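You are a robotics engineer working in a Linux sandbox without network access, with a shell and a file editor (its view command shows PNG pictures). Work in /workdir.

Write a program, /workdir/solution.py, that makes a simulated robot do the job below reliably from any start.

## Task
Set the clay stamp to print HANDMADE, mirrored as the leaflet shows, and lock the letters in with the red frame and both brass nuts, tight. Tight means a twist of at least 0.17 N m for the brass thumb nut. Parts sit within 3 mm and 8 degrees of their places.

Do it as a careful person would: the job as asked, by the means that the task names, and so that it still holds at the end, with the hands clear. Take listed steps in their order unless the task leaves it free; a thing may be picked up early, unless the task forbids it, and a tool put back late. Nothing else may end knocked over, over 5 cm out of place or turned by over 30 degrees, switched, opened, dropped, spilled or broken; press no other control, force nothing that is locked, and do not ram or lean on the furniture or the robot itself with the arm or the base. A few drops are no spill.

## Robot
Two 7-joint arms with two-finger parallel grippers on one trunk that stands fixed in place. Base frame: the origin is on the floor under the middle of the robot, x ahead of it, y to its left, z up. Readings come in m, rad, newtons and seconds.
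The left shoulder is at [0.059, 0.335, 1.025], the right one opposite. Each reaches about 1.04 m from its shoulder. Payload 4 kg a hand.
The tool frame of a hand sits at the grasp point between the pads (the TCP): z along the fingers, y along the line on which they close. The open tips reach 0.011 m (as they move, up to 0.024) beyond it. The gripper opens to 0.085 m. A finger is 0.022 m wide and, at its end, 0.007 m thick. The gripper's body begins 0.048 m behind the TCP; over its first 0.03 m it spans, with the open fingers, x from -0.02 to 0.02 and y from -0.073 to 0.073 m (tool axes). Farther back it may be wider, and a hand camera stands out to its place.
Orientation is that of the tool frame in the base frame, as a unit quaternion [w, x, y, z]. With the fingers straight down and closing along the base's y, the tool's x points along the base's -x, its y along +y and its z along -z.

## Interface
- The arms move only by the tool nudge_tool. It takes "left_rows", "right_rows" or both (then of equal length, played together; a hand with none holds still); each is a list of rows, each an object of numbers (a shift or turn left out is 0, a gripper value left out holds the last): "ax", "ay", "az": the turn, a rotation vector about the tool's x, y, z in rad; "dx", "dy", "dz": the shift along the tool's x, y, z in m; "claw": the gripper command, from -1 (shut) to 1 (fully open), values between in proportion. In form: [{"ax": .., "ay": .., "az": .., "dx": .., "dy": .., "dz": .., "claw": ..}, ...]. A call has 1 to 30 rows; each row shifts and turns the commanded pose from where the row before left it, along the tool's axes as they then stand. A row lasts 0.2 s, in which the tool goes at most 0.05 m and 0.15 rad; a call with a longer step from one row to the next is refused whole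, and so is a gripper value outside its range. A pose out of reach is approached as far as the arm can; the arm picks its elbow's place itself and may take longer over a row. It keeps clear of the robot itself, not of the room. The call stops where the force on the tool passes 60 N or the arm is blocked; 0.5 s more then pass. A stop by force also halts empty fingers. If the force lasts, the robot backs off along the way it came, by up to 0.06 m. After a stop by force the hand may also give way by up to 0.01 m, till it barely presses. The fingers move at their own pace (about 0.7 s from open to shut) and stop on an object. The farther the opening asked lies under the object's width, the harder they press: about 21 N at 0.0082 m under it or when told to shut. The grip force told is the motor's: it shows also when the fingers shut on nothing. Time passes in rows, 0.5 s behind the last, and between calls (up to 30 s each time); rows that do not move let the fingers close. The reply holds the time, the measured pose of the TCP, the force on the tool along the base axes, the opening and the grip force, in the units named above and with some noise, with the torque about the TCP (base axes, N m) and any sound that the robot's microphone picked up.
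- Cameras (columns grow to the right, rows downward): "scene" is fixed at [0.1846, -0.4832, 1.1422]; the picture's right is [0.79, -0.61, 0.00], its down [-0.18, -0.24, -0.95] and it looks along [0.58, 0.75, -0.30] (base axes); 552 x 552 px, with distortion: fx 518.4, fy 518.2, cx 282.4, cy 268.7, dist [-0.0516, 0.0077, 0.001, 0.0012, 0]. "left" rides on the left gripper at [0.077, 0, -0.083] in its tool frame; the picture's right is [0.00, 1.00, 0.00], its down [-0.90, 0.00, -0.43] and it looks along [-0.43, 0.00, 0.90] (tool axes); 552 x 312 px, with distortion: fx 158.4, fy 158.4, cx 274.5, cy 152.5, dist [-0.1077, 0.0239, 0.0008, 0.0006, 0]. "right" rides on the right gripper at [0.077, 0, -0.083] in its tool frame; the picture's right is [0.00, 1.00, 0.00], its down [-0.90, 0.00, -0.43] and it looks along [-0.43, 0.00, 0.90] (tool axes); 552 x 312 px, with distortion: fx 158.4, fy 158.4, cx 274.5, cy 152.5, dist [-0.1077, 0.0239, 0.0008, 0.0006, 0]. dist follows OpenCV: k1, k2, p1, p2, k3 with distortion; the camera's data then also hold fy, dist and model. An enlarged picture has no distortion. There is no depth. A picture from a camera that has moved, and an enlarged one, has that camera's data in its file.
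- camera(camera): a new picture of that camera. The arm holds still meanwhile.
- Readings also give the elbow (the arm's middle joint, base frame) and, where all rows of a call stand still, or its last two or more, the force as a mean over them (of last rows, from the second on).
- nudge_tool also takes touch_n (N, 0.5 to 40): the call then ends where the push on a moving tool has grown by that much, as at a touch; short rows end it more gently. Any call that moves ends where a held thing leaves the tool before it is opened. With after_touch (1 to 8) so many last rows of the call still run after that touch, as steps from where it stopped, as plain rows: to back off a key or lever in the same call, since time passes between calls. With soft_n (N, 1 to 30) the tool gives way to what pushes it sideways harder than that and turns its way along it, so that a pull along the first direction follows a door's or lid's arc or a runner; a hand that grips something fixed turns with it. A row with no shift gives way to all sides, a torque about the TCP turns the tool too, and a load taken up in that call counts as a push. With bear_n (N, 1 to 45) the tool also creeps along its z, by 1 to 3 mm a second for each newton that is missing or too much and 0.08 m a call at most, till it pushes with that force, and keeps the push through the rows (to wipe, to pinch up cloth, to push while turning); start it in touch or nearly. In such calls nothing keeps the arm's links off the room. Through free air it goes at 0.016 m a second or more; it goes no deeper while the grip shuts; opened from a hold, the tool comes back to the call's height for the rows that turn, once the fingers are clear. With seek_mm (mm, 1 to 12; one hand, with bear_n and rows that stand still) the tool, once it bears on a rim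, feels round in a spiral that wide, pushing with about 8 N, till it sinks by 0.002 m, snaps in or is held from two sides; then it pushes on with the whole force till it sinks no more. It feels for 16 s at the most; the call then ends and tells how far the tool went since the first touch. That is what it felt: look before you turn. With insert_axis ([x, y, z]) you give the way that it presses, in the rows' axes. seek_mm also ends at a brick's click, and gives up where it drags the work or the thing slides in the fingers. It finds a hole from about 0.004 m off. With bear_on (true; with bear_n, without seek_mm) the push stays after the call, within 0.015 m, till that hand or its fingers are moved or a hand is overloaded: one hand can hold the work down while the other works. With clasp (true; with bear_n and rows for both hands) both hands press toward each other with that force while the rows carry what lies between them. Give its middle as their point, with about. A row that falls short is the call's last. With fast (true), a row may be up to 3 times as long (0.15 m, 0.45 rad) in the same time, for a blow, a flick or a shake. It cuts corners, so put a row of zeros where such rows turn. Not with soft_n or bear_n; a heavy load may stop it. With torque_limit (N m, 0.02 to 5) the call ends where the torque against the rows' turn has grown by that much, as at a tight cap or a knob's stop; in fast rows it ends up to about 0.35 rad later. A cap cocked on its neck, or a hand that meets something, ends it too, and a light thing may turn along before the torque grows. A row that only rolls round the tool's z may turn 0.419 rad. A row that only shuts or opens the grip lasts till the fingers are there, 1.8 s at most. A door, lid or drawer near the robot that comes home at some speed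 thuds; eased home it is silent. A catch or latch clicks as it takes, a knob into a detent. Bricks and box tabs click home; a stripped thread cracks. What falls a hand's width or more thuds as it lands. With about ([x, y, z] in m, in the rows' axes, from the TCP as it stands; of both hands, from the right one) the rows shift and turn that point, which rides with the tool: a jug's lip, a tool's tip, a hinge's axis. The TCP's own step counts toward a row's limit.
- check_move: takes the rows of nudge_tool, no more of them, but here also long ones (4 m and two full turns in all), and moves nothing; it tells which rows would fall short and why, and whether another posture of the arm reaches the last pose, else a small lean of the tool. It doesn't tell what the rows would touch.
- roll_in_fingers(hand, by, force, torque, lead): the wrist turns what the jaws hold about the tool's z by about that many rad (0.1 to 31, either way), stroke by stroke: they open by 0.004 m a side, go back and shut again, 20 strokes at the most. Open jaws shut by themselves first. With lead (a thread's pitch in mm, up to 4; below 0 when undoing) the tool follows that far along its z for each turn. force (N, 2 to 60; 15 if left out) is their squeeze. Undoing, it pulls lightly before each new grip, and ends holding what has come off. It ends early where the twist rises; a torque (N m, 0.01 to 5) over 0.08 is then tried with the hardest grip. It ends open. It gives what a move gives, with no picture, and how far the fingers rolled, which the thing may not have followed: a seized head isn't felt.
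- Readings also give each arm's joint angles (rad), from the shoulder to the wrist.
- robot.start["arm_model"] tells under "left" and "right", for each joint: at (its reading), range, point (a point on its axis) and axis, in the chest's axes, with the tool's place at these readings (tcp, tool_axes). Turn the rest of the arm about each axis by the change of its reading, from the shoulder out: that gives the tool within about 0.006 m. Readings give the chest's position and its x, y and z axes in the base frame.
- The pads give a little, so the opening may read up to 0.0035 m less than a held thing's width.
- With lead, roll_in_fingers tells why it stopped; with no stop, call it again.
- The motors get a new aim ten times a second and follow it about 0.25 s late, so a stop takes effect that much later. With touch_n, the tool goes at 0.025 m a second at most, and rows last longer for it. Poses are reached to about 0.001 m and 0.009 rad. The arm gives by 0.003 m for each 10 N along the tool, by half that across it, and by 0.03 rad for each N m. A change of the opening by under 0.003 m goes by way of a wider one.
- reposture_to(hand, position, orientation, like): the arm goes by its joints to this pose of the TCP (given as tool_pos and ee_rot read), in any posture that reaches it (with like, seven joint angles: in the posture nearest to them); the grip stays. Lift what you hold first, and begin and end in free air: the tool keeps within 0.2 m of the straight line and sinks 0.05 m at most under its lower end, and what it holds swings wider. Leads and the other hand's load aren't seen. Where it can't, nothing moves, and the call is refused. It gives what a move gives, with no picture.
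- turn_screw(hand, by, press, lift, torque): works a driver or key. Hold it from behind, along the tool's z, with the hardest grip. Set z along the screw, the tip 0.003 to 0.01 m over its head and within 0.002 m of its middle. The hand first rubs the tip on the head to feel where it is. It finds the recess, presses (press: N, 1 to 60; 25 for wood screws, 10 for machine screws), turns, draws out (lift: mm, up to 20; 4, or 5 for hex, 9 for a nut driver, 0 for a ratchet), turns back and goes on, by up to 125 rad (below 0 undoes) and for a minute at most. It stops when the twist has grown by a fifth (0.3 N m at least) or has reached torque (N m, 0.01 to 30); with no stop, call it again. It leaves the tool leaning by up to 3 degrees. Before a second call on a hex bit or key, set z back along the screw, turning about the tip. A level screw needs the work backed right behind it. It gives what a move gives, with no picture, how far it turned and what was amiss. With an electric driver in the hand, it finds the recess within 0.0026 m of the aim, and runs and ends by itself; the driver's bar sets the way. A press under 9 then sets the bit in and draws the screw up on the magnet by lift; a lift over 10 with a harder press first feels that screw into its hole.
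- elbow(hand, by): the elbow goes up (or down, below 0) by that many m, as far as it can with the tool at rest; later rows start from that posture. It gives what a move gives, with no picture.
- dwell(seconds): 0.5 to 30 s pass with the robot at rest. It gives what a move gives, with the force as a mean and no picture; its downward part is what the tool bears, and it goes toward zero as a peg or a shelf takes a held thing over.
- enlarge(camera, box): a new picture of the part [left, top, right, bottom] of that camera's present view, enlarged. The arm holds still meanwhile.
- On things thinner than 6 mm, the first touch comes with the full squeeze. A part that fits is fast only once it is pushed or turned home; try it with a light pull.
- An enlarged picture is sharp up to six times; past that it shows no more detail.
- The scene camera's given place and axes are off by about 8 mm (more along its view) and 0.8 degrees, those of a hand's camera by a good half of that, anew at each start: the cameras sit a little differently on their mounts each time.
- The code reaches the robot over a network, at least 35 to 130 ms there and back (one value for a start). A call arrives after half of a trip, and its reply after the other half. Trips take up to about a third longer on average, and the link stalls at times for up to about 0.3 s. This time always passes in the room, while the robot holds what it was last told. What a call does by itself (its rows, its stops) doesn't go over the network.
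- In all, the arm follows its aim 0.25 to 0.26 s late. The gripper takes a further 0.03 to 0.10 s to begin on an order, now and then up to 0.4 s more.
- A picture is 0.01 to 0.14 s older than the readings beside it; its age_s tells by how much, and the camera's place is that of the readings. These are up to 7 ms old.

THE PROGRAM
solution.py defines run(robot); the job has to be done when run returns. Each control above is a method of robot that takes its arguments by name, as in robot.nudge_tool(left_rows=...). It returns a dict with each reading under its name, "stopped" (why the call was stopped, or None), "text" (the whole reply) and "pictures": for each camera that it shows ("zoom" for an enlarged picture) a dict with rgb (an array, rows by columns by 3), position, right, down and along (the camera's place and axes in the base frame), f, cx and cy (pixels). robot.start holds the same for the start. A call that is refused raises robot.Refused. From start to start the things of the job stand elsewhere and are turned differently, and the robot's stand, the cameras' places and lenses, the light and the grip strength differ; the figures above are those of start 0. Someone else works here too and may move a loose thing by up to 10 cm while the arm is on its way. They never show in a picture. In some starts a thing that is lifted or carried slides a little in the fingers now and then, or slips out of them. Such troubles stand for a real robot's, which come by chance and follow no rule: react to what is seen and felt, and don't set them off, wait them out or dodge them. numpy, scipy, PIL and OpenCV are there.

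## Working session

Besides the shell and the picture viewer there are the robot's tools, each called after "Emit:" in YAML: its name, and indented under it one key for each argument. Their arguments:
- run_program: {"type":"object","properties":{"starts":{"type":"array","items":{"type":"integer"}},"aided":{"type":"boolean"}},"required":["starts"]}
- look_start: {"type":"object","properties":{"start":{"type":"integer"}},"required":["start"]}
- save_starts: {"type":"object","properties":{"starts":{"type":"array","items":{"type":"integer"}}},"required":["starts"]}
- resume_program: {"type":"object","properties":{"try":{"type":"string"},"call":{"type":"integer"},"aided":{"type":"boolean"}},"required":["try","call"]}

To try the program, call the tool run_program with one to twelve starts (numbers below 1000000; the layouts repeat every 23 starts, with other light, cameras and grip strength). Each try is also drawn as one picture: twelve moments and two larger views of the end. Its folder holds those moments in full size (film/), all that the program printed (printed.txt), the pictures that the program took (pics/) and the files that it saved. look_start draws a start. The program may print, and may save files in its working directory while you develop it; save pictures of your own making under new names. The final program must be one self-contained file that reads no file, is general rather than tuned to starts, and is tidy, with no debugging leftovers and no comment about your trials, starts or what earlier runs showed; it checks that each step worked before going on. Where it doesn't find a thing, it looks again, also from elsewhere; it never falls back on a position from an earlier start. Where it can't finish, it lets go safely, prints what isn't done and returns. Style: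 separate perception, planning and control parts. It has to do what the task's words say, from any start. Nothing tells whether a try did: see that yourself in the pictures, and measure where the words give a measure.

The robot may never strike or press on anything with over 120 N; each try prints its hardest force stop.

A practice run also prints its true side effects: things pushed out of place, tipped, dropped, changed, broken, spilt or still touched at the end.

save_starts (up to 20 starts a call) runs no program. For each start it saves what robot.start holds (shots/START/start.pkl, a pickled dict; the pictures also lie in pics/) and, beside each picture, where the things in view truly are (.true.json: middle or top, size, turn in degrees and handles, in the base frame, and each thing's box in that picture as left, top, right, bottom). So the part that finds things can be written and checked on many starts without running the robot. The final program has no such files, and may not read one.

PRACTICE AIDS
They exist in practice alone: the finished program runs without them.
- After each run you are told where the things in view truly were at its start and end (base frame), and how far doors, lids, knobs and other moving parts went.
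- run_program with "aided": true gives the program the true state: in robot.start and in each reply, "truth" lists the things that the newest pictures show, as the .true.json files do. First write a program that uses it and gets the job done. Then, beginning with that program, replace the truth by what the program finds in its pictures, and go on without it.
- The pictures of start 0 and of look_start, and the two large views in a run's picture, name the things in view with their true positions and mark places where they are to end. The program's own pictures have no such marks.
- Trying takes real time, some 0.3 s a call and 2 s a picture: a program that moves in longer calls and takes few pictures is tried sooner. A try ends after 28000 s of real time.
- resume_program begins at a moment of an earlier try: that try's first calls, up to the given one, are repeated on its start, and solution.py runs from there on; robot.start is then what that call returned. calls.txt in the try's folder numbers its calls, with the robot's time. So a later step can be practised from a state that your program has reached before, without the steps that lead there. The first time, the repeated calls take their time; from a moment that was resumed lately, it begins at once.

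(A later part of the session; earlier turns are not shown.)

Emit:
run_program:
  starts: [56,57,58,59,60,61,62,63,64,65,66,67]

```text
start 56: the program ran to its end; ended at 967 s after 630 calls; force stops 0; side effects: none; picture: runs/050_start56/film.png
truly, at the start (base frame, m): type holder middle [0.738, 0.138, 0.755], turned -83.0 degrees; letter h block middle [0.571, 0.107, 0.76], turned -84.0 degrees; letter a block middle [0.568, 0.157, 0.76], turned -91.0 degrees; letter n block middle [0.626, 0.21, 0.76], turned -85.0 degrees; letter d block middle [0.575, 0.007, 0.76], turned 97.0 degrees; letter m block middle [0.633, 0.06, 0.76], turned -89.0 degrees; letter a block middle [0.635, 0.01, 0.76], turned -82.0 degrees; letter d block middle [0.628, 0.16, 0.76], turned 90.0 degrees; letter e block middle [0.573, 0.057, 0.76], turned -90.0 degrees; clamp frame middle [0.856, 0.139, 0.756], turned -104.0 degrees; brass thumb nut middle [0.754, 0.309, 0.746], turned -108.0 degrees; brass thumb nut middle [0.7, -0.105, 0.746], turned -117.0 degrees; letter t block middle [0.566, 0.207, 0.76], turned -92.0 degrees; brush carton middle [0.64, -0.218, 0.749], turned -2.0 degrees; letter k block middle [0.63, 0.11, 0.76], turned -83.0 degrees; type tray middle [0.6, 0.109, 0.745], turned -87.0 degrees
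truly, at the end (base frame, m): type holder middle [0.736, 0.138, 0.755], turned -84.0 degrees; letter h block middle [0.744, 0.072, 0.763], turned -84.0 degrees; letter a block middle [0.733, 0.167, 0.763], turned -84.0 degrees; letter n block middle [0.739, 0.109, 0.763], turned -84.0 degrees; letter d block middle [0.737, 0.129, 0.763], turned -84.0 degrees; letter m block middle [0.735, 0.148, 0.763], turned -84.0 degrees; letter a block middle [0.742, 0.091, 0.763], turned -84.0 degrees; letter d block middle [0.732, 0.186, 0.763], turned -83.0 degrees; letter e block middle [0.729, 0.204, 0.763], turned -84.0 degrees; clamp frame middle [0.737, 0.139, 0.756], turned -84.0 degrees; brass thumb nut middle [0.724, 0.249, 0.764], turned -134.0 degrees; brass thumb nut middle [0.748, 0.027, 0.764], turned -133.0 degrees; letter k block middle [0.63, 0.11, 0.76], turned -83.0 degrees; type tray middle [0.6, 0.109, 0.745], turned -87.0 degrees; letter t block middle [0.566, 0.207, 0.76], turned -92.0 degrees; frame rest middle [0.856, 0.139, 0.747], turned -104.0 degrees
truly, parts that move: brown mailer left inner wall turns from 90 (shut) to 0 (open) degrees: 0 at the start, 0 to 0 on the way, 0 at the end
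survey: done at 74 s
letter 1 (H): done at 118 s
letter 2 (A): done at 149 s
letter 3 (N): done at 186 s
letter 4 (D): done at 232 s
letter 5 (M): done at 262 s
letter 6 (A): done at 298 s
letter 7 (D): done at 344 s
letter 8 (E): done at 377 s
frame: done at 473 s
the nut bears a twist of 0.26 N m
left nut: done at 702 s
the nut bears a twist of 0.29 N m
right nut: done at 963 s
tidying: done at 963 s
The stamp is set and locked.

start 57: the program ran to its end; ended at 972 s after 645 calls; force stops 0; side effects: none; picture: runs/050_start57/film.png
truly, at the start (base frame, m): type holder middle [0.747, 0.116, 0.755], turned -96.0 degrees; letter h block middle [0.575, 0.018, 0.76], turned -92.0 degrees; letter a block middle [0.58, 0.067, 0.76], turned -99.0 degrees; letter n block middle [0.644, 0.112, 0.76], turned -93.0 degrees; letter d block middle [0.567, -0.082, 0.76], turned 89.0 degrees; letter m block middle [0.631, -0.037, 0.76], turned -97.0 degrees; letter a block middle [0.627, -0.087, 0.76], turned -90.0 degrees; letter d block middle [0.639, 0.063, 0.76], turned 82.0 degrees; letter e block middle [0.571, -0.032, 0.76], turned -98.0 degrees; clamp frame middle [0.857, 0.082, 0.756], turned -89.0 degrees; brass thumb nut middle [0.734, 0.307, 0.746], turned -111.0 degrees; brass thumb nut middle [0.739, -0.108, 0.746], turned -73.0 degrees; letter t block middle [0.584, 0.117, 0.76], turned -100.0 degrees; brush carton middle [0.64, -0.218, 0.749], turned -2.0 degrees; type tray middle [0.605, 0.015, 0.745], turned -95.0 degrees; letter k block middle [0.635, 0.013, 0.76], turned -91.0 degrees
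truly, at the end (base frame, m): type holder middle [0.747, 0.116, 0.755], turned -96.0 degrees; letter h block middle [0.74, 0.05, 0.763], turned -97.0 degrees; letter a block middle [0.75, 0.145, 0.763], turned -97.0 degrees; letter n block middle [0.744, 0.088, 0.763], turned -97.0 degrees; letter d block middle [0.746, 0.107, 0.763], turned -96.0 degrees; letter m block middle [0.748, 0.126, 0.763], turned -96.0 degrees; letter a block middle [0.741, 0.069, 0.763], turned -97.0 degrees; letter d block middle [0.753, 0.164, 0.763], turned -96.0 degrees; letter e block middle [0.755, 0.183, 0.763], turned -96.0 degrees; clamp frame middle [0.747, 0.116, 0.756], turned -97.0 degrees; brass thumb nut middle [0.76, 0.227, 0.764], turned -140.0 degrees; brass thumb nut middle [0.734, 0.005, 0.764], turned -90.0 degrees; letter k block middle [0.635, 0.013, 0.76], turned -91.0 degrees; letter t block middle [0.584, 0.117, 0.76], turned -100.0 degrees; type tray middle [0.605, 0.015, 0.745], turned -95.0 degrees; frame rest middle [0.857, 0.082, 0.747], turned -89.0 degrees
survey: done at 74 s
letter 1 (H): done at 112 s
letter 2 (A): done at 143 s
letter 3 (N): done at 177 s
letter 4 (D): done at 226 s
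letter 5 (M): done at 266 s
letter 6 (A): done at 303 s
letter 7 (D): done at 350 s
letter 8 (E): done at 385 s
frame: done at 474 s
the nut bears a twist of 0.27 N m
left nut: done at 712 s
the nut bears a twist of 0.24 N m
right nut: done at 968 s
tidying: done at 968 s
The stamp is set and locked.

start 58: the program ran to its end; ended at 1012 s after 636 calls; force stops 0; side effects: none; picture: runs/050_start58/film.png
truly, at the start (base frame, m): type holder middle [0.734, 0.117, 0.755], turned -87.0 degrees; letter h block middle [0.564, 0.133, 0.76], turned -91.0 degrees; letter a block middle [0.567, 0.183, 0.76], turned -98.0 degrees; letter n block middle [0.631, 0.229, 0.76], turned -92.0 degrees; letter d block middle [0.557, 0.034, 0.76], turned 90.0 degrees; letter m block middle [0.62, 0.079, 0.76], turned -96.0 degrees; letter a block middle [0.617, 0.029, 0.76], turned -89.0 degrees; letter d block middle [0.627, 0.179, 0.76], turned 83.0 degrees; letter e block middle [0.56, 0.083, 0.76], turned -97.0 degrees; clamp frame middle [0.824, 0.111, 0.756], turned -96.0 degrees; brass thumb nut middle [0.745, 0.317, 0.746], turned -93.0 degrees; brass thumb nut middle [0.815, -0.052, 0.746], turned -84.0 degrees; brush carton middle [0.64, -0.218, 0.749], turned -2.0 degrees; letter t block middle [0.571, 0.233, 0.76], turned -99.0 degrees; brown mailer left inner wall middle [0.647, -0.314, 0.741], turned to 0.0 degrees (shut 90.0, open 0.0); brown mailer left wall top middle [0.647, -0.342, 0.741], turned to 0.0 degrees (shut 90.0, open 0.0)
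truly, at the end (base frame, m): type holder middle [0.733, 0.116, 0.755], turned -88.0 degrees; letter h block middle [0.735, 0.05, 0.763], turned -87.0 degrees; letter a block middle [0.732, 0.145, 0.763], turned -88.0 degrees; letter n block middle [0.734, 0.088, 0.763], turned -88.0 degrees; letter d block middle [0.733, 0.107, 0.763], turned -87.0 degrees; letter m block middle [0.732, 0.126, 0.763], turned -88.0 degrees; letter a block middle [0.735, 0.069, 0.763], turned -88.0 degrees; letter d block middle [0.731, 0.164, 0.763], turned -88.0 degrees; letter e block middle [0.73, 0.183, 0.763], turned -87.0 degrees; clamp frame middle [0.732, 0.116, 0.756], turned -88.0 degrees; brass thumb nut middle [0.729, 0.228, 0.764], turned -126.0 degrees; brass thumb nut middle [0.737, 0.004, 0.764], turned -108.0 degrees; letter k block middle [0.624, 0.129, 0.76], turned -90.0 degrees; type tray middle [0.594, 0.131, 0.745], turned -94.0 degrees; frame rest middle [0.824, 0.111, 0.747], turned -96.0 degrees; letter t block middle [0.571, 0.233, 0.76], turned -99.0 degrees
truly, parts that move: brown mailer left inner wall turns from 90 (shut) to 0 (open) degrees: 0 at the start, 0 to 0 on the way, 0 at the end; brown mailer left wall top turns from 90 (shut) to 0 (open) degrees: 0 at the start, 0 to 0 on the way, 0 at the end
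survey: done at 86 s
letter 1 (H): done at 126 s
letter 2 (A): done at 161 s
letter 3 (N): done at 191 s
letter 4 (D): the arm fell short of a pose
letter 4 (D): done at 287 s
letter 5 (M): done at 323 s
letter 6 (A): done at 358 s
letter 7 (D): done at 409 s
letter 8 (E): done at 447 s
frame: done at 529 s
the nut bears a twist of 0.28 N m
left nut: done at 764 s
the nut bears a twist of 0.28 N m
right nut: done at 1007 s
tidying: done at 1007 s
The stamp is set and locked.

start 59: the program ran to its end; ended at 966 s after 626 calls; force stops 0; side effects: none; picture: runs/050_start59/film.png
truly, at the start (base frame, m): type holder middle [0.759, 0.132, 0.755], turned -92.0 degrees; letter h block middle [0.571, 0.118, 0.76], turned -94.0 degrees; letter a block middle [0.577, 0.167, 0.76], turned -101.0 degrees; letter n block middle [0.642, 0.21, 0.76], turned -95.0 degrees; letter d block middle [0.559, 0.018, 0.76], turned 87.0 degrees; letter m block middle [0.625, 0.061, 0.76], turned -99.0 degrees; letter a block middle [0.619, 0.011, 0.76], turned -92.0 degrees; letter d block middle [0.636, 0.16, 0.76], turned 80.0 degrees; letter e block middle [0.565, 0.068, 0.76], turned -100.0 degrees; clamp frame middle [0.837, 0.053, 0.756], turned -91.0 degrees; brass thumb nut middle [0.635, 0.3, 0.746], turned -121.0 degrees; brass thumb nut middle [0.724, -0.048, 0.746], turned -96.0 degrees; letter t block middle [0.582, 0.217, 0.76], turned -102.0 degrees; letter k block middle [0.63, 0.111, 0.76], turned -93.0 degrees; type tray middle [0.601, 0.114, 0.745], turned -97.0 degrees; brush carton middle [0.64, -0.218, 0.749], turned -2.0 degrees
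truly, at the end (base frame, m): type holder middle [0.758, 0.132, 0.755], turned -93.0 degrees; letter h block middle [0.755, 0.066, 0.763], turned -93.0 degrees; letter a block middle [0.76, 0.16, 0.763], turned -92.0 degrees; letter n block middle [0.757, 0.104, 0.763], turned -93.0 degrees; letter d block middle [0.757, 0.122, 0.763], turned -93.0 degrees; letter m block middle [0.758, 0.142, 0.763], turned -92.0 degrees; letter a block middle [0.756, 0.085, 0.763], turned -93.0 degrees; letter d block middle [0.76, 0.179, 0.763], turned -92.0 degrees; letter e block middle [0.761, 0.199, 0.763], turned -92.0 degrees; clamp frame middle [0.758, 0.132, 0.756], turned -92.0 degrees; brass thumb nut middle [0.753, 0.02, 0.764], turned -168.0 degrees; brass thumb nut middle [0.763, 0.244, 0.764], turned -99.0 degrees; letter k block middle [0.63, 0.111, 0.76], turned -93.0 degrees; type tray middle [0.601, 0.114, 0.745], turned -97.0 degrees; letter t block middle [0.582, 0.217, 0.76], turned -102.0 degrees; frame rest middle [0.837, 0.053, 0.747], turned -91.0 degrees
survey: done at 75 s
letter 1 (H): done at 116 s
letter 2 (A): done at 147 s
letter 3 (N): done at 176 s
letter 4 (D): done at 220 s
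letter 5 (M): done at 250 s
letter 6 (A): done at 284 s
letter 7 (D): done at 330 s
letter 8 (E): done at 361 s
frame: done at 450 s
the nut bears a twist of 0.30 N m
left nut: done at 686 s
the nut bears a twist of 0.25 N m
right nut: done at 962 s
tidying: done at 962 s
The stamp is set and locked.

start 60: the program ran to its end; ended at 999 s after 624 calls; force stops 0; side effects: none; picture: runs/050_start60/film.png
truly, at the start (base frame, m): type holder middle [0.74, 0.081, 0.755], turned -93.0 degrees; letter h block middle [0.563, 0.147, 0.76], turned -84.0 degrees; letter a block middle [0.561, 0.197, 0.76], turned -91.0 degrees; letter n block middle [0.619, 0.25, 0.76], turned -85.0 degrees; letter d block middle [0.568, 0.048, 0.76], turned 97.0 degrees; letter m block middle [0.626, 0.1, 0.76], turned -89.0 degrees; letter a block middle [0.628, 0.05, 0.76], turned -82.0 degrees; letter d block middle [0.621, 0.2, 0.76], turned 90.0 degrees; letter e block middle [0.566, 0.097, 0.76], turned -90.0 degrees; clamp frame middle [0.85, 0.139, 0.756], turned -109.0 degrees; brass thumb nut middle [0.757, 0.294, 0.746], turned -94.0 degrees; brass thumb nut middle [0.665, -0.096, 0.746], turned -124.0 degrees; brush carton middle [0.64, -0.218, 0.749], turned -2.0 degrees; brown mailer left inner wall middle [0.647, -0.314, 0.741], turned to 0.0 degrees (shut 90.0, open 0.0); brown mailer left wall top middle [0.647, -0.343, 0.741], turned to 0.0 degrees (shut 90.0, open 0.0); trinket dish middle [0.765, -0.215, 0.75], turned -90.0 degrees
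truly, at the end (base frame, m): type holder middle [0.739, 0.081, 0.755], turned -93.0 degrees; letter h block middle [0.735, 0.015, 0.763], turned -94.0 degrees; letter a block middle [0.74, 0.11, 0.763], turned -93.0 degrees; letter n block middle [0.737, 0.053, 0.763], turned -93.0 degrees; letter d block middle [0.738, 0.072, 0.763], turned -93.0 degrees; letter m block middle [0.739, 0.091, 0.763], turned -93.0 degrees; letter a block middle [0.735, 0.034, 0.763], turned -93.0 degrees; letter d block middle [0.742, 0.129, 0.763], turned -93.0 degrees; letter e block middle [0.742, 0.148, 0.763], turned -93.0 degrees; clamp frame middle [0.739, 0.082, 0.756], turned -93.0 degrees; brass thumb nut middle [0.745, 0.193, 0.764], turned -126.0 degrees; brass thumb nut middle [0.732, -0.03, 0.764], turned -142.0 degrees; letter k block middle [0.623, 0.15, 0.76], turned -83.0 degrees; type tray middle [0.593, 0.149, 0.745], turned -87.0 degrees; brush carton middle [0.64, -0.218, 0.749], turned -2.0 degrees; frame rest middle [0.85, 0.139, 0.747], turned -109.0 degrees
truly, parts that move: brown mailer left inner wall turns from 90 (shut) to 0 (open) degrees: 0 at the start, 0 to 0 on the way, 0 at the end; brown mailer left wall top turns from 90 (shut) to 0 (open) degrees: 0 at the start, 0 to 0 on the way, 0 at the end
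survey: done at 79 s
letter 1 (H): done at 121 s
letter 2 (A): done at 152 s
letter 3 (N): done at 190 s
letter 4 (D): done at 236 s
letter 5 (M): done at 269 s
letter 6 (A): done at 303 s
letter 7 (D): done at 353 s
letter 8 (E): done at 390 s
frame: done at 485 s
the nut bears a twist of 0.24 N m
left nut: done at 738 s
the nut bears a twist of 0.26 N m
right nut: done at 995 s
tidying: done at 995 s
The stamp is set and locked.

start 61: the program ran to its end; ended at 1164 s after 838 calls; force stops 0; side effects: none; picture: runs/050_start61/film.png
truly, at the start (base frame, m): type holder middle [0.751, 0.127, 0.755], turned -89.0 degrees; letter h block middle [0.573, 0.105, 0.76], turned -85.0 degrees; letter a block middle [0.571, 0.155, 0.76], turned -92.0 degrees; letter n block middle [0.629, 0.207, 0.76], turned -86.0 degrees; letter d block middle [0.577, 0.005, 0.76], turned 96.0 degrees; letter m block middle [0.635, 0.057, 0.76], turned -90.0 degrees; letter a block middle [0.637, 0.007, 0.76], turned -83.0 degrees; letter d block middle [0.631, 0.157, 0.76], turned 89.0 degrees; letter e block middle [0.575, 0.055, 0.76], turned -91.0 degrees; clamp frame middle [0.837, 0.142, 0.756], turned -97.0 degrees; brass thumb nut middle [0.609, 0.286, 0.746], turned -95.0 degrees; brass thumb nut middle [0.666, -0.076, 0.746], turned -124.0 degrees; letter t block middle [0.569, 0.205, 0.76], turned -93.0 degrees; letter k block middle [0.633, 0.107, 0.76], turned -84.0 degrees; type tray middle [0.603, 0.106, 0.745], turned -88.0 degrees; brush carton middle [0.64, -0.218, 0.749], turned -2.0 degrees
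truly, at the end (base frame, m): type holder middle [0.751, 0.128, 0.755], turned -89.0 degrees; letter h block middle [0.751, 0.061, 0.763], turned -89.0 degrees; letter a block middle [0.75, 0.156, 0.763], turned -89.0 degrees; letter n block middle [0.751, 0.099, 0.763], turned -89.0 degrees; letter d block middle [0.751, 0.118, 0.763], turned -89.0 degrees; letter m block middle [0.75, 0.137, 0.763], turned -89.0 degrees; letter a block middle [0.751, 0.08, 0.763], turned -89.0 degrees; letter d block middle [0.75, 0.175, 0.763], turned -89.0 degrees; letter e block middle [0.75, 0.194, 0.763], turned -89.0 degrees; clamp frame middle [0.75, 0.127, 0.756], turned -89.0 degrees; brass thumb nut middle [0.749, 0.24, 0.764], turned -123.0 degrees; brass thumb nut middle [0.752, 0.016, 0.764], turned -138.0 degrees; letter k block middle [0.633, 0.107, 0.76], turned -84.0 degrees; type tray middle [0.603, 0.106, 0.745], turned -88.0 degrees; letter t block middle [0.569, 0.205, 0.76], turned -93.0 degrees; frame rest middle [0.837, 0.142, 0.747], turned -97.0 degrees
survey: done at 72 s
letter 1 (H): done at 113 s
letter 2 (A): done at 145 s
letter 3 (N): done at 181 s
letter 4 (D): done at 231 s
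letter 5 (M): done at 267 s
letter 6 (A): done at 308 s
letter 7 (D): done at 359 s
letter 8 (E): done at 394 s
frame: done at 477 s
the nut bears a twist of 0.22 N m
left nut: done at 797 s
the nut bears a twist of 0.20 N m
right nut: done at 1160 s
tidying: done at 1160 s
The stamp is set and locked.

start 62: the program ran to its end; ended at 1060 s after 655 calls; force stops 0; side effects: none; picture: runs/050_start62/film.png
truly, at the start (base frame, m): type holder middle [0.742, 0.125, 0.755], turned -92.0 degrees; letter h block middle [0.582, 0.081, 0.76], turned -93.0 degrees; letter a block middle [0.587, 0.13, 0.76], turned -100.0 degrees; letter n block middle [0.651, 0.174, 0.76], turned -94.0 degrees; letter d block middle [0.571, -0.019, 0.76], turned 88.0 degrees; letter m block middle [0.636, 0.025, 0.76], turned -98.0 degrees; letter a block middle [0.631, -0.025, 0.76], turned -91.0 degrees; letter d block middle [0.646, 0.124, 0.76], turned 81.0 degrees; letter e block middle [0.577, 0.031, 0.76], turned -99.0 degrees; clamp frame middle [0.832, 0.191, 0.756], turned -96.0 degrees; brass thumb nut middle [0.758, 0.304, 0.746], turned -97.0 degrees; brass thumb nut middle [0.694, -0.121, 0.746], turned -104.0 degrees; letter t block middle [0.592, 0.18, 0.76], turned -101.0 degrees; brush carton middle [0.64, -0.218, 0.749], turned -2.0 degrees; letter k block middle [0.641, 0.075, 0.76], turned -92.0 degrees; type tray middle [0.611, 0.078, 0.745], turned -96.0 degrees
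truly, at the end (base frame, m): type holder middle [0.74, 0.125, 0.755], turned -92.0 degrees; letter h block middle [0.738, 0.059, 0.763], turned -92.0 degrees; letter a block middle [0.741, 0.154, 0.763], turned -92.0 degrees; letter n block middle [0.739, 0.097, 0.763], turned -92.0 degrees; letter d block middle [0.74, 0.116, 0.763], turned -92.0 degrees; letter m block middle [0.74, 0.134, 0.763], turned -92.0 degrees; letter a block middle [0.739, 0.077, 0.763], turned -92.0 degrees; letter d block middle [0.742, 0.172, 0.763], turned -92.0 degrees; letter e block middle [0.742, 0.191, 0.763], turned -92.0 degrees; clamp frame middle [0.74, 0.125, 0.756], turned -92.0 degrees; brass thumb nut middle [0.744, 0.237, 0.764], turned -128.0 degrees; brass thumb nut middle [0.736, 0.013, 0.764], turned -119.0 degrees; letter k block middle [0.641, 0.075, 0.76], turned -92.0 degrees; type tray middle [0.611, 0.078, 0.745], turned -96.0 degrees; letter t block middle [0.592, 0.18, 0.76], turned -101.0 degrees; frame rest middle [0.832, 0.191, 0.747], turned -96.0 degrees
truly, parts that move: brown mailer left inner wall turns from 90 (shut) to 0 (open) degrees: 0 at the start, 0 to 0 on the way, 0 at the end
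survey: done at 86 s
letter 1 (H): done at 124 s
letter 2 (A): done at 160 s
letter 3 (N): done at 195 s
letter 4 (D): done at 250 s
letter 5 (M): done at 288 s
letter 6 (A): done at 327 s
letter 7 (D): done at 385 s
letter 8 (E): done at 420 s
frame: done at 526 s
the nut bears a twist of 0.29 N m
left nut: done at 781 s
the nut bears a twist of 0.25 N m
right nut: done at 1055 s
tidying: done at 1055 s
The stamp is set and locked.

start 63: the program ran to its end; ended at 998 s after 625 calls; force stops 0; side effects: none; picture: runs/050_start63/film.png
truly, at the start (base frame, m): type holder middle [0.734, 0.106, 0.755], turned -94.0 degrees; letter h block middle [0.568, 0.096, 0.76], turned -83.0 degrees; letter a block middle [0.564, 0.146, 0.76], turned -90.0 degrees; letter n block middle [0.62, 0.2, 0.76], turned -84.0 degrees; letter d block middle [0.575, -0.004, 0.76], turned 98.0 degrees; letter m block middle [0.631, 0.051, 0.76], turned -88.0 degrees; letter a block middle [0.635, 0.001, 0.76], turned -81.0 degrees; letter d block middle [0.624, 0.15, 0.76], turned 91.0 degrees; letter e block middle [0.571, 0.046, 0.76], turned -89.0 degrees; clamp frame middle [0.834, 0.053, 0.756], turned -83.0 degrees; brass thumb nut middle [0.649, 0.295, 0.746], turned -62.0 degrees; brass thumb nut middle [0.723, -0.129, 0.746], turned -84.0 degrees; brush carton middle [0.64, -0.218, 0.749], turned -2.0 degrees; letter t block middle [0.56, 0.196, 0.76], turned -91.0 degrees; brown mailer left inner wall middle [0.647, -0.314, 0.741], turned to 0.0 degrees (shut 90.0, open 0.0); letter k block middle [0.627, 0.101, 0.76], turned -82.0 degrees
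truly, at the end (base frame, m): type holder middle [0.733, 0.107, 0.755], turned -94.0 degrees; letter h block middle [0.728, 0.041, 0.763], turned -94.0 degrees; letter a block middle [0.735, 0.135, 0.763], turned -94.0 degrees; letter n block middle [0.731, 0.078, 0.763], turned -94.0 degrees; letter d block middle [0.732, 0.097, 0.763], turned -95.0 degrees; letter m block middle [0.734, 0.116, 0.763], turned -94.0 degrees; letter a block middle [0.73, 0.059, 0.763], turned -94.0 degrees; letter d block middle [0.736, 0.154, 0.763], turned -94.0 degrees; letter e block middle [0.738, 0.173, 0.763], turned -94.0 degrees; clamp frame middle [0.733, 0.107, 0.756], turned -94.0 degrees; brass thumb nut middle [0.725, -0.005, 0.764], turned -110.0 degrees; brass thumb nut middle [0.741, 0.218, 0.764], turned -109.0 degrees; letter k block middle [0.627, 0.101, 0.76], turned -82.0 degrees; type tray middle [0.597, 0.098, 0.745], turned -86.0 degrees; letter t block middle [0.56, 0.196, 0.76], turned -91.0 degrees; frame rest middle [0.834, 0.053, 0.747], turned -83.0 degrees
truly, parts that move: brown mailer left inner wall turns from 90 (shut) to 0 (open) degrees: 0 at the start, 0 to 0 on the way, 0 at the end
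survey: done at 74 s
letter 1 (H): done at 111 s
letter 2 (A): done at 143 s
letter 3 (N): done at 178 s
letter 4 (D): done at 230 s
letter 5 (M): done at 261 s
letter 6 (A): done at 293 s
letter 7 (D): done at 357 s
letter 8 (E): done at 390 s
frame: done at 478 s
the nut bears a twist of 0.26 N m
left nut: done at 717 s
the nut bears a twist of 0.28 N m
right nut: done at 994 s
tidying: done at 994 s
The stamp is set and locked.

start 64: the program ran to its end; ended at 1222 s after 858 calls; force stops 0; side effects: none; picture: runs/050_start64/film.png
truly, at the start (base frame, m): type holder middle [0.745, 0.093, 0.755], turned -92.0 degrees; letter h block middle [0.58, 0.126, 0.76], turned -93.0 degrees; letter a block middle [0.585, 0.176, 0.76], turned -100.0 degrees; letter n block middle [0.65, 0.22, 0.76], turned -94.0 degrees; letter d block middle [0.57, 0.027, 0.76], turned 88.0 degrees; letter m block middle [0.635, 0.071, 0.76], turned -98.0 degrees; letter a block middle [0.629, 0.021, 0.76], turned -91.0 degrees; letter d block middle [0.645, 0.17, 0.76], turned 81.0 degrees; letter e block middle [0.575, 0.077, 0.76], turned -99.0 degrees; clamp frame middle [0.845, 0.111, 0.756], turned -93.0 degrees; brass thumb nut middle [0.754, 0.314, 0.746], turned -94.0 degrees; brass thumb nut middle [0.644, -0.069, 0.746], turned -79.0 degrees; letter t block middle [0.59, 0.226, 0.76], turned -101.0 degrees; brush carton middle [0.64, -0.218, 0.749], turned -2.0 degrees; letter k block middle [0.64, 0.12, 0.76], turned -92.0 degrees; type tray middle [0.61, 0.123, 0.745], turned -96.0 degrees
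truly, at the end (base frame, m): type holder middle [0.744, 0.094, 0.755], turned -93.0 degrees; letter h block middle [0.74, 0.027, 0.763], turned -93.0 degrees; letter a block middle [0.745, 0.122, 0.763], turned -93.0 degrees; letter n block middle [0.742, 0.066, 0.763], turned -93.0 degrees; letter d block middle [0.743, 0.085, 0.763], turned -93.0 degrees; letter m block middle [0.744, 0.103, 0.763], turned -93.0 degrees; letter a block middle [0.741, 0.047, 0.763], turned -93.0 degrees; letter d block middle [0.746, 0.141, 0.763], turned -93.0 degrees; letter e block middle [0.748, 0.16, 0.763], turned -93.0 degrees; clamp frame middle [0.744, 0.093, 0.756], turned -93.0 degrees; brass thumb nut middle [0.75, 0.206, 0.764], turned -133.0 degrees; brass thumb nut middle [0.738, -0.018, 0.764], turned -99.0 degrees; letter k block middle [0.64, 0.12, 0.76], turned -92.0 degrees; type tray middle [0.61, 0.123, 0.745], turned -96.0 degrees; letter t block middle [0.59, 0.226, 0.76], turned -101.0 degrees; frame rest middle [0.845, 0.111, 0.747], turned -93.0 degrees
survey: done at 85 s
letter 1 (H): done at 125 s
letter 2 (A): done at 151 s
letter 3 (N): done at 185 s
letter 4 (D): done at 233 s
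letter 5 (M): done at 263 s
letter 6 (A): done at 294 s
letter 7 (D): done at 343 s
letter 8 (E): done at 374 s
frame: done at 462 s
the nut bears a twist of 0.21 N m
left nut: done at 860 s
the nut bears a twist of 0.21 N m
right nut: done at 1217 s
tidying: done at 1217 s
The stamp is set and locked.

start 65: the program ran to its end; ended at 1028 s after 672 calls; force stops 0; side effects: none; picture: runs/050_start65/film.png
truly, at the start (base frame, m): type holder middle [0.725, 0.122, 0.755], turned -92.0 degrees; letter h block middle [0.566, 0.126, 0.76], turned -88.0 degrees; letter a block middle [0.567, 0.176, 0.76], turned -95.0 degrees; letter n block middle [0.628, 0.224, 0.76], turned -89.0 degrees; letter d block middle [0.563, 0.026, 0.76], turned 93.0 degrees; letter m block middle [0.624, 0.074, 0.76], turned -93.0 degrees; letter a block middle [0.623, 0.024, 0.76], turned -86.0 degrees; letter d block middle [0.627, 0.174, 0.76], turned 86.0 degrees; letter e block middle [0.564, 0.076, 0.76], turned -94.0 degrees; clamp frame middle [0.863, 0.111, 0.756], turned -58.0 degrees; brass thumb nut middle [0.746, 0.313, 0.746], turned -79.0 degrees; brass thumb nut middle [0.774, -0.089, 0.746], turned -94.0 degrees; letter t block middle [0.568, 0.226, 0.76], turned -96.0 degrees; letter k block middle [0.626, 0.124, 0.76], turned -87.0 degrees; type tray middle [0.596, 0.125, 0.745], turned -91.0 degrees; brush carton middle [0.64, -0.218, 0.749], turned -2.0 degrees
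truly, at the end (base frame, m): type holder middle [0.725, 0.122, 0.755], turned -92.0 degrees; letter h block middle [0.722, 0.055, 0.763], turned -92.0 degrees; letter a block middle [0.725, 0.15, 0.763], turned -92.0 degrees; letter n block middle [0.723, 0.093, 0.763], turned -92.0 degrees; letter d block middle [0.724, 0.112, 0.763], turned -91.0 degrees; letter m block middle [0.724, 0.132, 0.763], turned -92.0 degrees; letter a block middle [0.723, 0.074, 0.763], turned -92.0 degrees; letter d block middle [0.726, 0.169, 0.763], turned -92.0 degrees; letter e block middle [0.726, 0.188, 0.763], turned -92.0 degrees; clamp frame middle [0.724, 0.121, 0.756], turned -92.0 degrees; brass thumb nut middle [0.728, 0.234, 0.764], turned -111.0 degrees; brass thumb nut middle [0.721, 0.01, 0.764], turned -114.0 degrees; letter k block middle [0.626, 0.124, 0.76], turned -87.0 degrees; type tray middle [0.596, 0.125, 0.745], turned -91.0 degrees; letter t block middle [0.568, 0.226, 0.76], turned -96.0 degrees; frame rest middle [0.863, 0.111, 0.747], turned -58.0 degrees
survey: done at 75 s
letter 1 (H): done at 116 s
letter 2 (A): done at 149 s
letter 3 (N): done at 182 s
letter 4 (D): done at 233 s
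letter 5 (M): done at 270 s
letter 6 (A): done at 304 s
letter 7 (D): done at 355 s
letter 8 (E): done at 391 s
frame: done at 486 s
the nut bears a twist of 0.29 N m
left nut: done at 728 s
the nut bears a twist of 0.28 N m
right nut: done at 1023 s
tidying: done at 1023 s
The stamp is set and locked.

start 66: the program ran to its end; ended at 1052 s after 712 calls; force stops 0; side effects: none; picture: runs/050_start66/film.png
truly, at the start (base frame, m): type holder middle [0.726, 0.082, 0.755], turned -91.0 degrees; letter h block middle [0.562, 0.096, 0.76], turned -86.0 degrees; letter a block middle [0.561, 0.146, 0.76], turned -93.0 degrees; letter n block middle [0.62, 0.197, 0.76], turned -87.0 degrees; letter d block middle [0.564, -0.004, 0.76], turned 95.0 degrees; letter m block middle [0.623, 0.047, 0.76], turned -91.0 degrees; letter a block middle [0.624, -0.003, 0.76], turned -84.0 degrees; letter d block middle [0.621, 0.147, 0.76], turned 88.0 degrees; letter e block middle [0.563, 0.046, 0.76], turned -92.0 degrees; clamp frame middle [0.852, 0.08, 0.756], turned -82.0 degrees; brass thumb nut middle [0.68, 0.286, 0.746], turned -66.0 degrees; brass thumb nut middle [0.701, -0.095, 0.746], turned -58.0 degrees; letter t block middle [0.56, 0.196, 0.76], turned -94.0 degrees; brush carton middle [0.64, -0.218, 0.749], turned -2.0 degrees; type tray middle [0.592, 0.097, 0.745], turned -89.0 degrees; letter k block middle [0.622, 0.097, 0.76], turned -85.0 degrees
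truly, at the end (base frame, m): type holder middle [0.724, 0.082, 0.755], turned -91.0 degrees; letter h block middle [0.722, 0.016, 0.763], turned -91.0 degrees; letter a block middle [0.724, 0.111, 0.763], turned -91.0 degrees; letter n block middle [0.723, 0.054, 0.763], turned -91.0 degrees; letter d block middle [0.724, 0.073, 0.763], turned -91.0 degrees; letter m block middle [0.724, 0.092, 0.763], turned -91.0 degrees; letter a block middle [0.723, 0.034, 0.763], turned -91.0 degrees; letter d block middle [0.725, 0.13, 0.763], turned -91.0 degrees; letter e block middle [0.725, 0.149, 0.763], turned -91.0 degrees; clamp frame middle [0.724, 0.082, 0.756], turned -91.0 degrees; brass thumb nut middle [0.726, 0.194, 0.764], turned -99.0 degrees; brass thumb nut middle [0.722, -0.03, 0.764], turned -76.0 degrees; letter k block middle [0.622, 0.097, 0.76], turned -85.0 degrees; type tray middle [0.592, 0.097, 0.745], turned -89.0 degrees; letter t block middle [0.56, 0.196, 0.76], turned -94.0 degrees; frame rest middle [0.852, 0.08, 0.747], turned -82.0 degrees
survey: done at 72 s
letter 1 (H): done at 113 s
letter 2 (A): done at 148 s
letter 3 (N): done at 186 s
letter 4 (D): done at 238 s
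letter 5 (M): done at 276 s
letter 6 (A): done at 319 s
letter 7 (D): done at 371 s
letter 8 (E): done at 411 s
frame: done at 512 s
the nut bears a twist of 0.27 N m
left nut: done at 768 s
the nut bears a twist of 0.25 N m
right nut: done at 1047 s
tidying: done at 1047 s
The stamp is set and locked.

start 67: the program ran to its end; ended at 1002 s after 641 calls; force stops 0; side effects: none; picture: runs/050_start67/film.png
truly, at the start (base frame, m): type holder middle [0.729, 0.128, 0.755], turned -86.0 degrees; letter h block middle [0.561, 0.178, 0.76], turned -86.0 degrees; letter a block middle [0.56, 0.228, 0.76], turned -93.0 degrees; letter n block middle [0.618, 0.279, 0.76], turned -87.0 degrees; letter d block middle [0.563, 0.078, 0.76], turned 95.0 degrees; letter m block middle [0.622, 0.129, 0.76], turned -91.0 degrees; letter a block middle [0.623, 0.079, 0.76], turned -84.0 degrees; letter d block middle [0.62, 0.229, 0.76], turned 88.0 degrees; letter e block middle [0.562, 0.128, 0.76], turned -92.0 degrees; clamp frame middle [0.848, 0.033, 0.756], turned -85.0 degrees; brass thumb nut middle [0.857, 0.265, 0.746], turned -93.0 degrees; brass thumb nut middle [0.655, -0.093, 0.746], turned -102.0 degrees; brush carton middle [0.64, -0.218, 0.749], turned -2.0 degrees; letter t block middle [0.558, 0.278, 0.76], turned -94.0 degrees; brown mailer left inner wall middle [0.647, -0.314, 0.741], turned to 0.0 degrees (shut 90.0, open 0.0); trinket dish middle [0.765, -0.215, 0.75], turned -90.0 degrees
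truly, at the end (base frame, m): type holder middle [0.728, 0.127, 0.755], turned -87.0 degrees; letter h block middle [0.732, 0.06, 0.763], turned -87.0 degrees; letter a block middle [0.726, 0.155, 0.763], turned -86.0 degrees; letter n block middle [0.73, 0.098, 0.763], turned -86.0 degrees; letter d block middle [0.728, 0.117, 0.763], turned -87.0 degrees; letter m block middle [0.728, 0.137, 0.763], turned -86.0 degrees; letter a block middle [0.731, 0.08, 0.763], turned -87.0 degrees; letter d block middle [0.725, 0.175, 0.763], turned -87.0 degrees; letter e block middle [0.724, 0.193, 0.763], turned -86.0 degrees; clamp frame middle [0.728, 0.127, 0.756], turned -87.0 degrees; brass thumb nut middle [0.722, 0.239, 0.764], turned -121.0 degrees; brass thumb nut middle [0.735, 0.015, 0.764], turned -117.0 degrees; letter k block middle [0.621, 0.179, 0.76], turned -85.0 degrees; type tray middle [0.591, 0.179, 0.745], turned -89.0 degrees; frame rest middle [0.848, 0.033, 0.747], turned -85.0 degrees; letter t block middle [0.558, 0.278, 0.76], turned -94.0 degrees
truly, parts that move: brown mailer left inner wall turns from 90 (shut) to 0 (open) degrees: 0 at the start, 0 to 0 on the way, 0 at the end
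survey: done at 80 s
letter 1 (H): done at 121 s
letter 2 (A): done at 152 s
letter 3 (N): done at 192 s
letter 4 (D): done at 239 s
letter 5 (M): done at 271 s
letter 6 (A): done at 303 s
letter 7 (D): done at 361 s
letter 8 (E): done at 411 s
frame: done at 502 s
the nut bears a twist of 0.25 N m
left nut: done at 743 s
the nut bears a twist of 0.27 N m
right nut: done at 997 s
tidying: done at 997 s
The stamp is set and locked.
```

```bash
cd /workdir && md5sum solution.py final_b.py runs/050_start*/solution.py | awk '{print $1}' | sort | uniq -c; echo "-- the 4 matches:"; grep -n 'DEV\|STOP_AT\|truth\|_SHOTS\|open(.*[\x27"]\|pickle' solution.py; echo "-- file access:"; grep -nE '(^|[^._a-z])open\(|imread|imwrite|np\.(load|save)|import os' solution.py; echo "-- comments:"; grep -n '#' solution.py | cut -c1-150; ls runs/050_start61
```

```text
     14 b4ea2aa99ec591bc17fd11502d41d4e8
-- the 4 matches:
1735:        hand.open(self.load.width + 2 * play)
1974:        hand.open(2 * (NUT_RADIUS + self.NUT_PLAY))
2019:                hand.open(2 * (NUT_RADIUS + self.NUT_PLAY))
2065:        hand.open(hand.opening + 7 * MM)
-- file access:
1601:    def open(self, opening):
-- comments:
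22:# The parts. Each has its origin in the middle of its underside.
23:# A block's y runs to the top of its letter; the x of holder, frame and tray is their long side.
38:# Centre lines of the letters' strokes in a unit square, as they print.
51:# The robot. The "tip" is the point between the ends of the nearly shut fingers.
59:# Sections through a finger and its links: distance behind the tip, thickness, half width.
68:# Views for calibrating the camera: place along the tray, azimuth and lean in degrees, distance.
78:# ---------------------------------------------------------------- geometry
164:# ---------------------------------------------------------------- perception: models
223:# A grip closes along the y of its pose, on that width; the pads stay higher on the part than "above".
375:# ---------------------------------------------------------------- perception: pictures
522:# How far a fit may leave its guess: shifts along x, y, z and turns about them.
687:# ---------------------------------------------------------------- perception: looking for things
1073:# ---------------------------------------------------------------- planning
1200:    # Where to take the frame, best first: mm from its middle, and the lean in degrees.
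1437:# ---------------------------------------------------------------- control: the arm and its camera
1650:# ---------------------------------------------------------------- control: the job
1687:    # -- picking up and putting down
1806:    # -- the letters
1881:    # -- the frame
1945:    # -- the nuts
2043:    # -- the whole job
calls.txt
film
film.png
pics
printed.txt
solution.py
```

View /workdir/runs/050_start61/film.png

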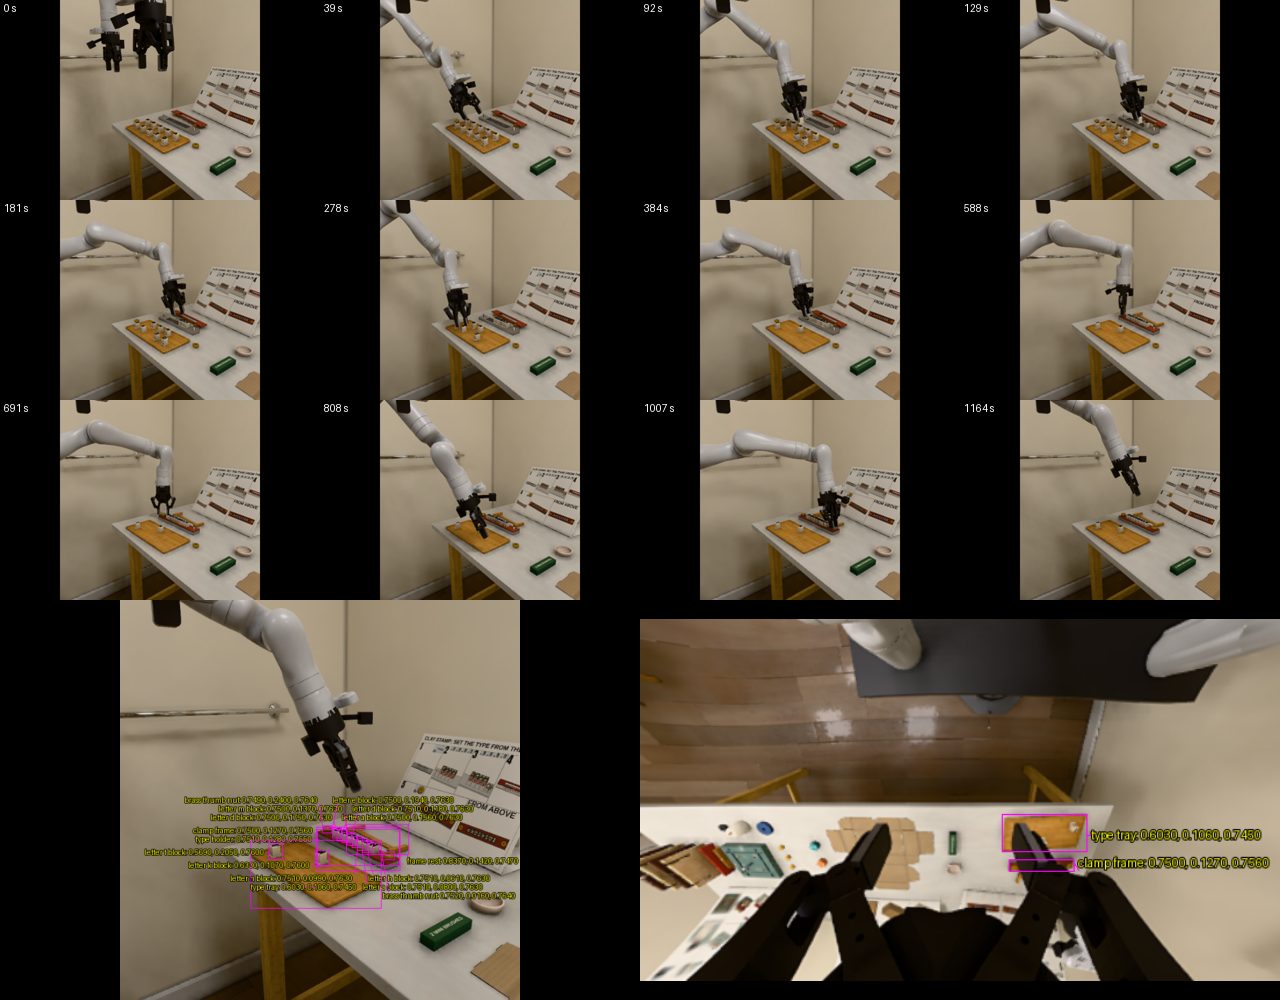

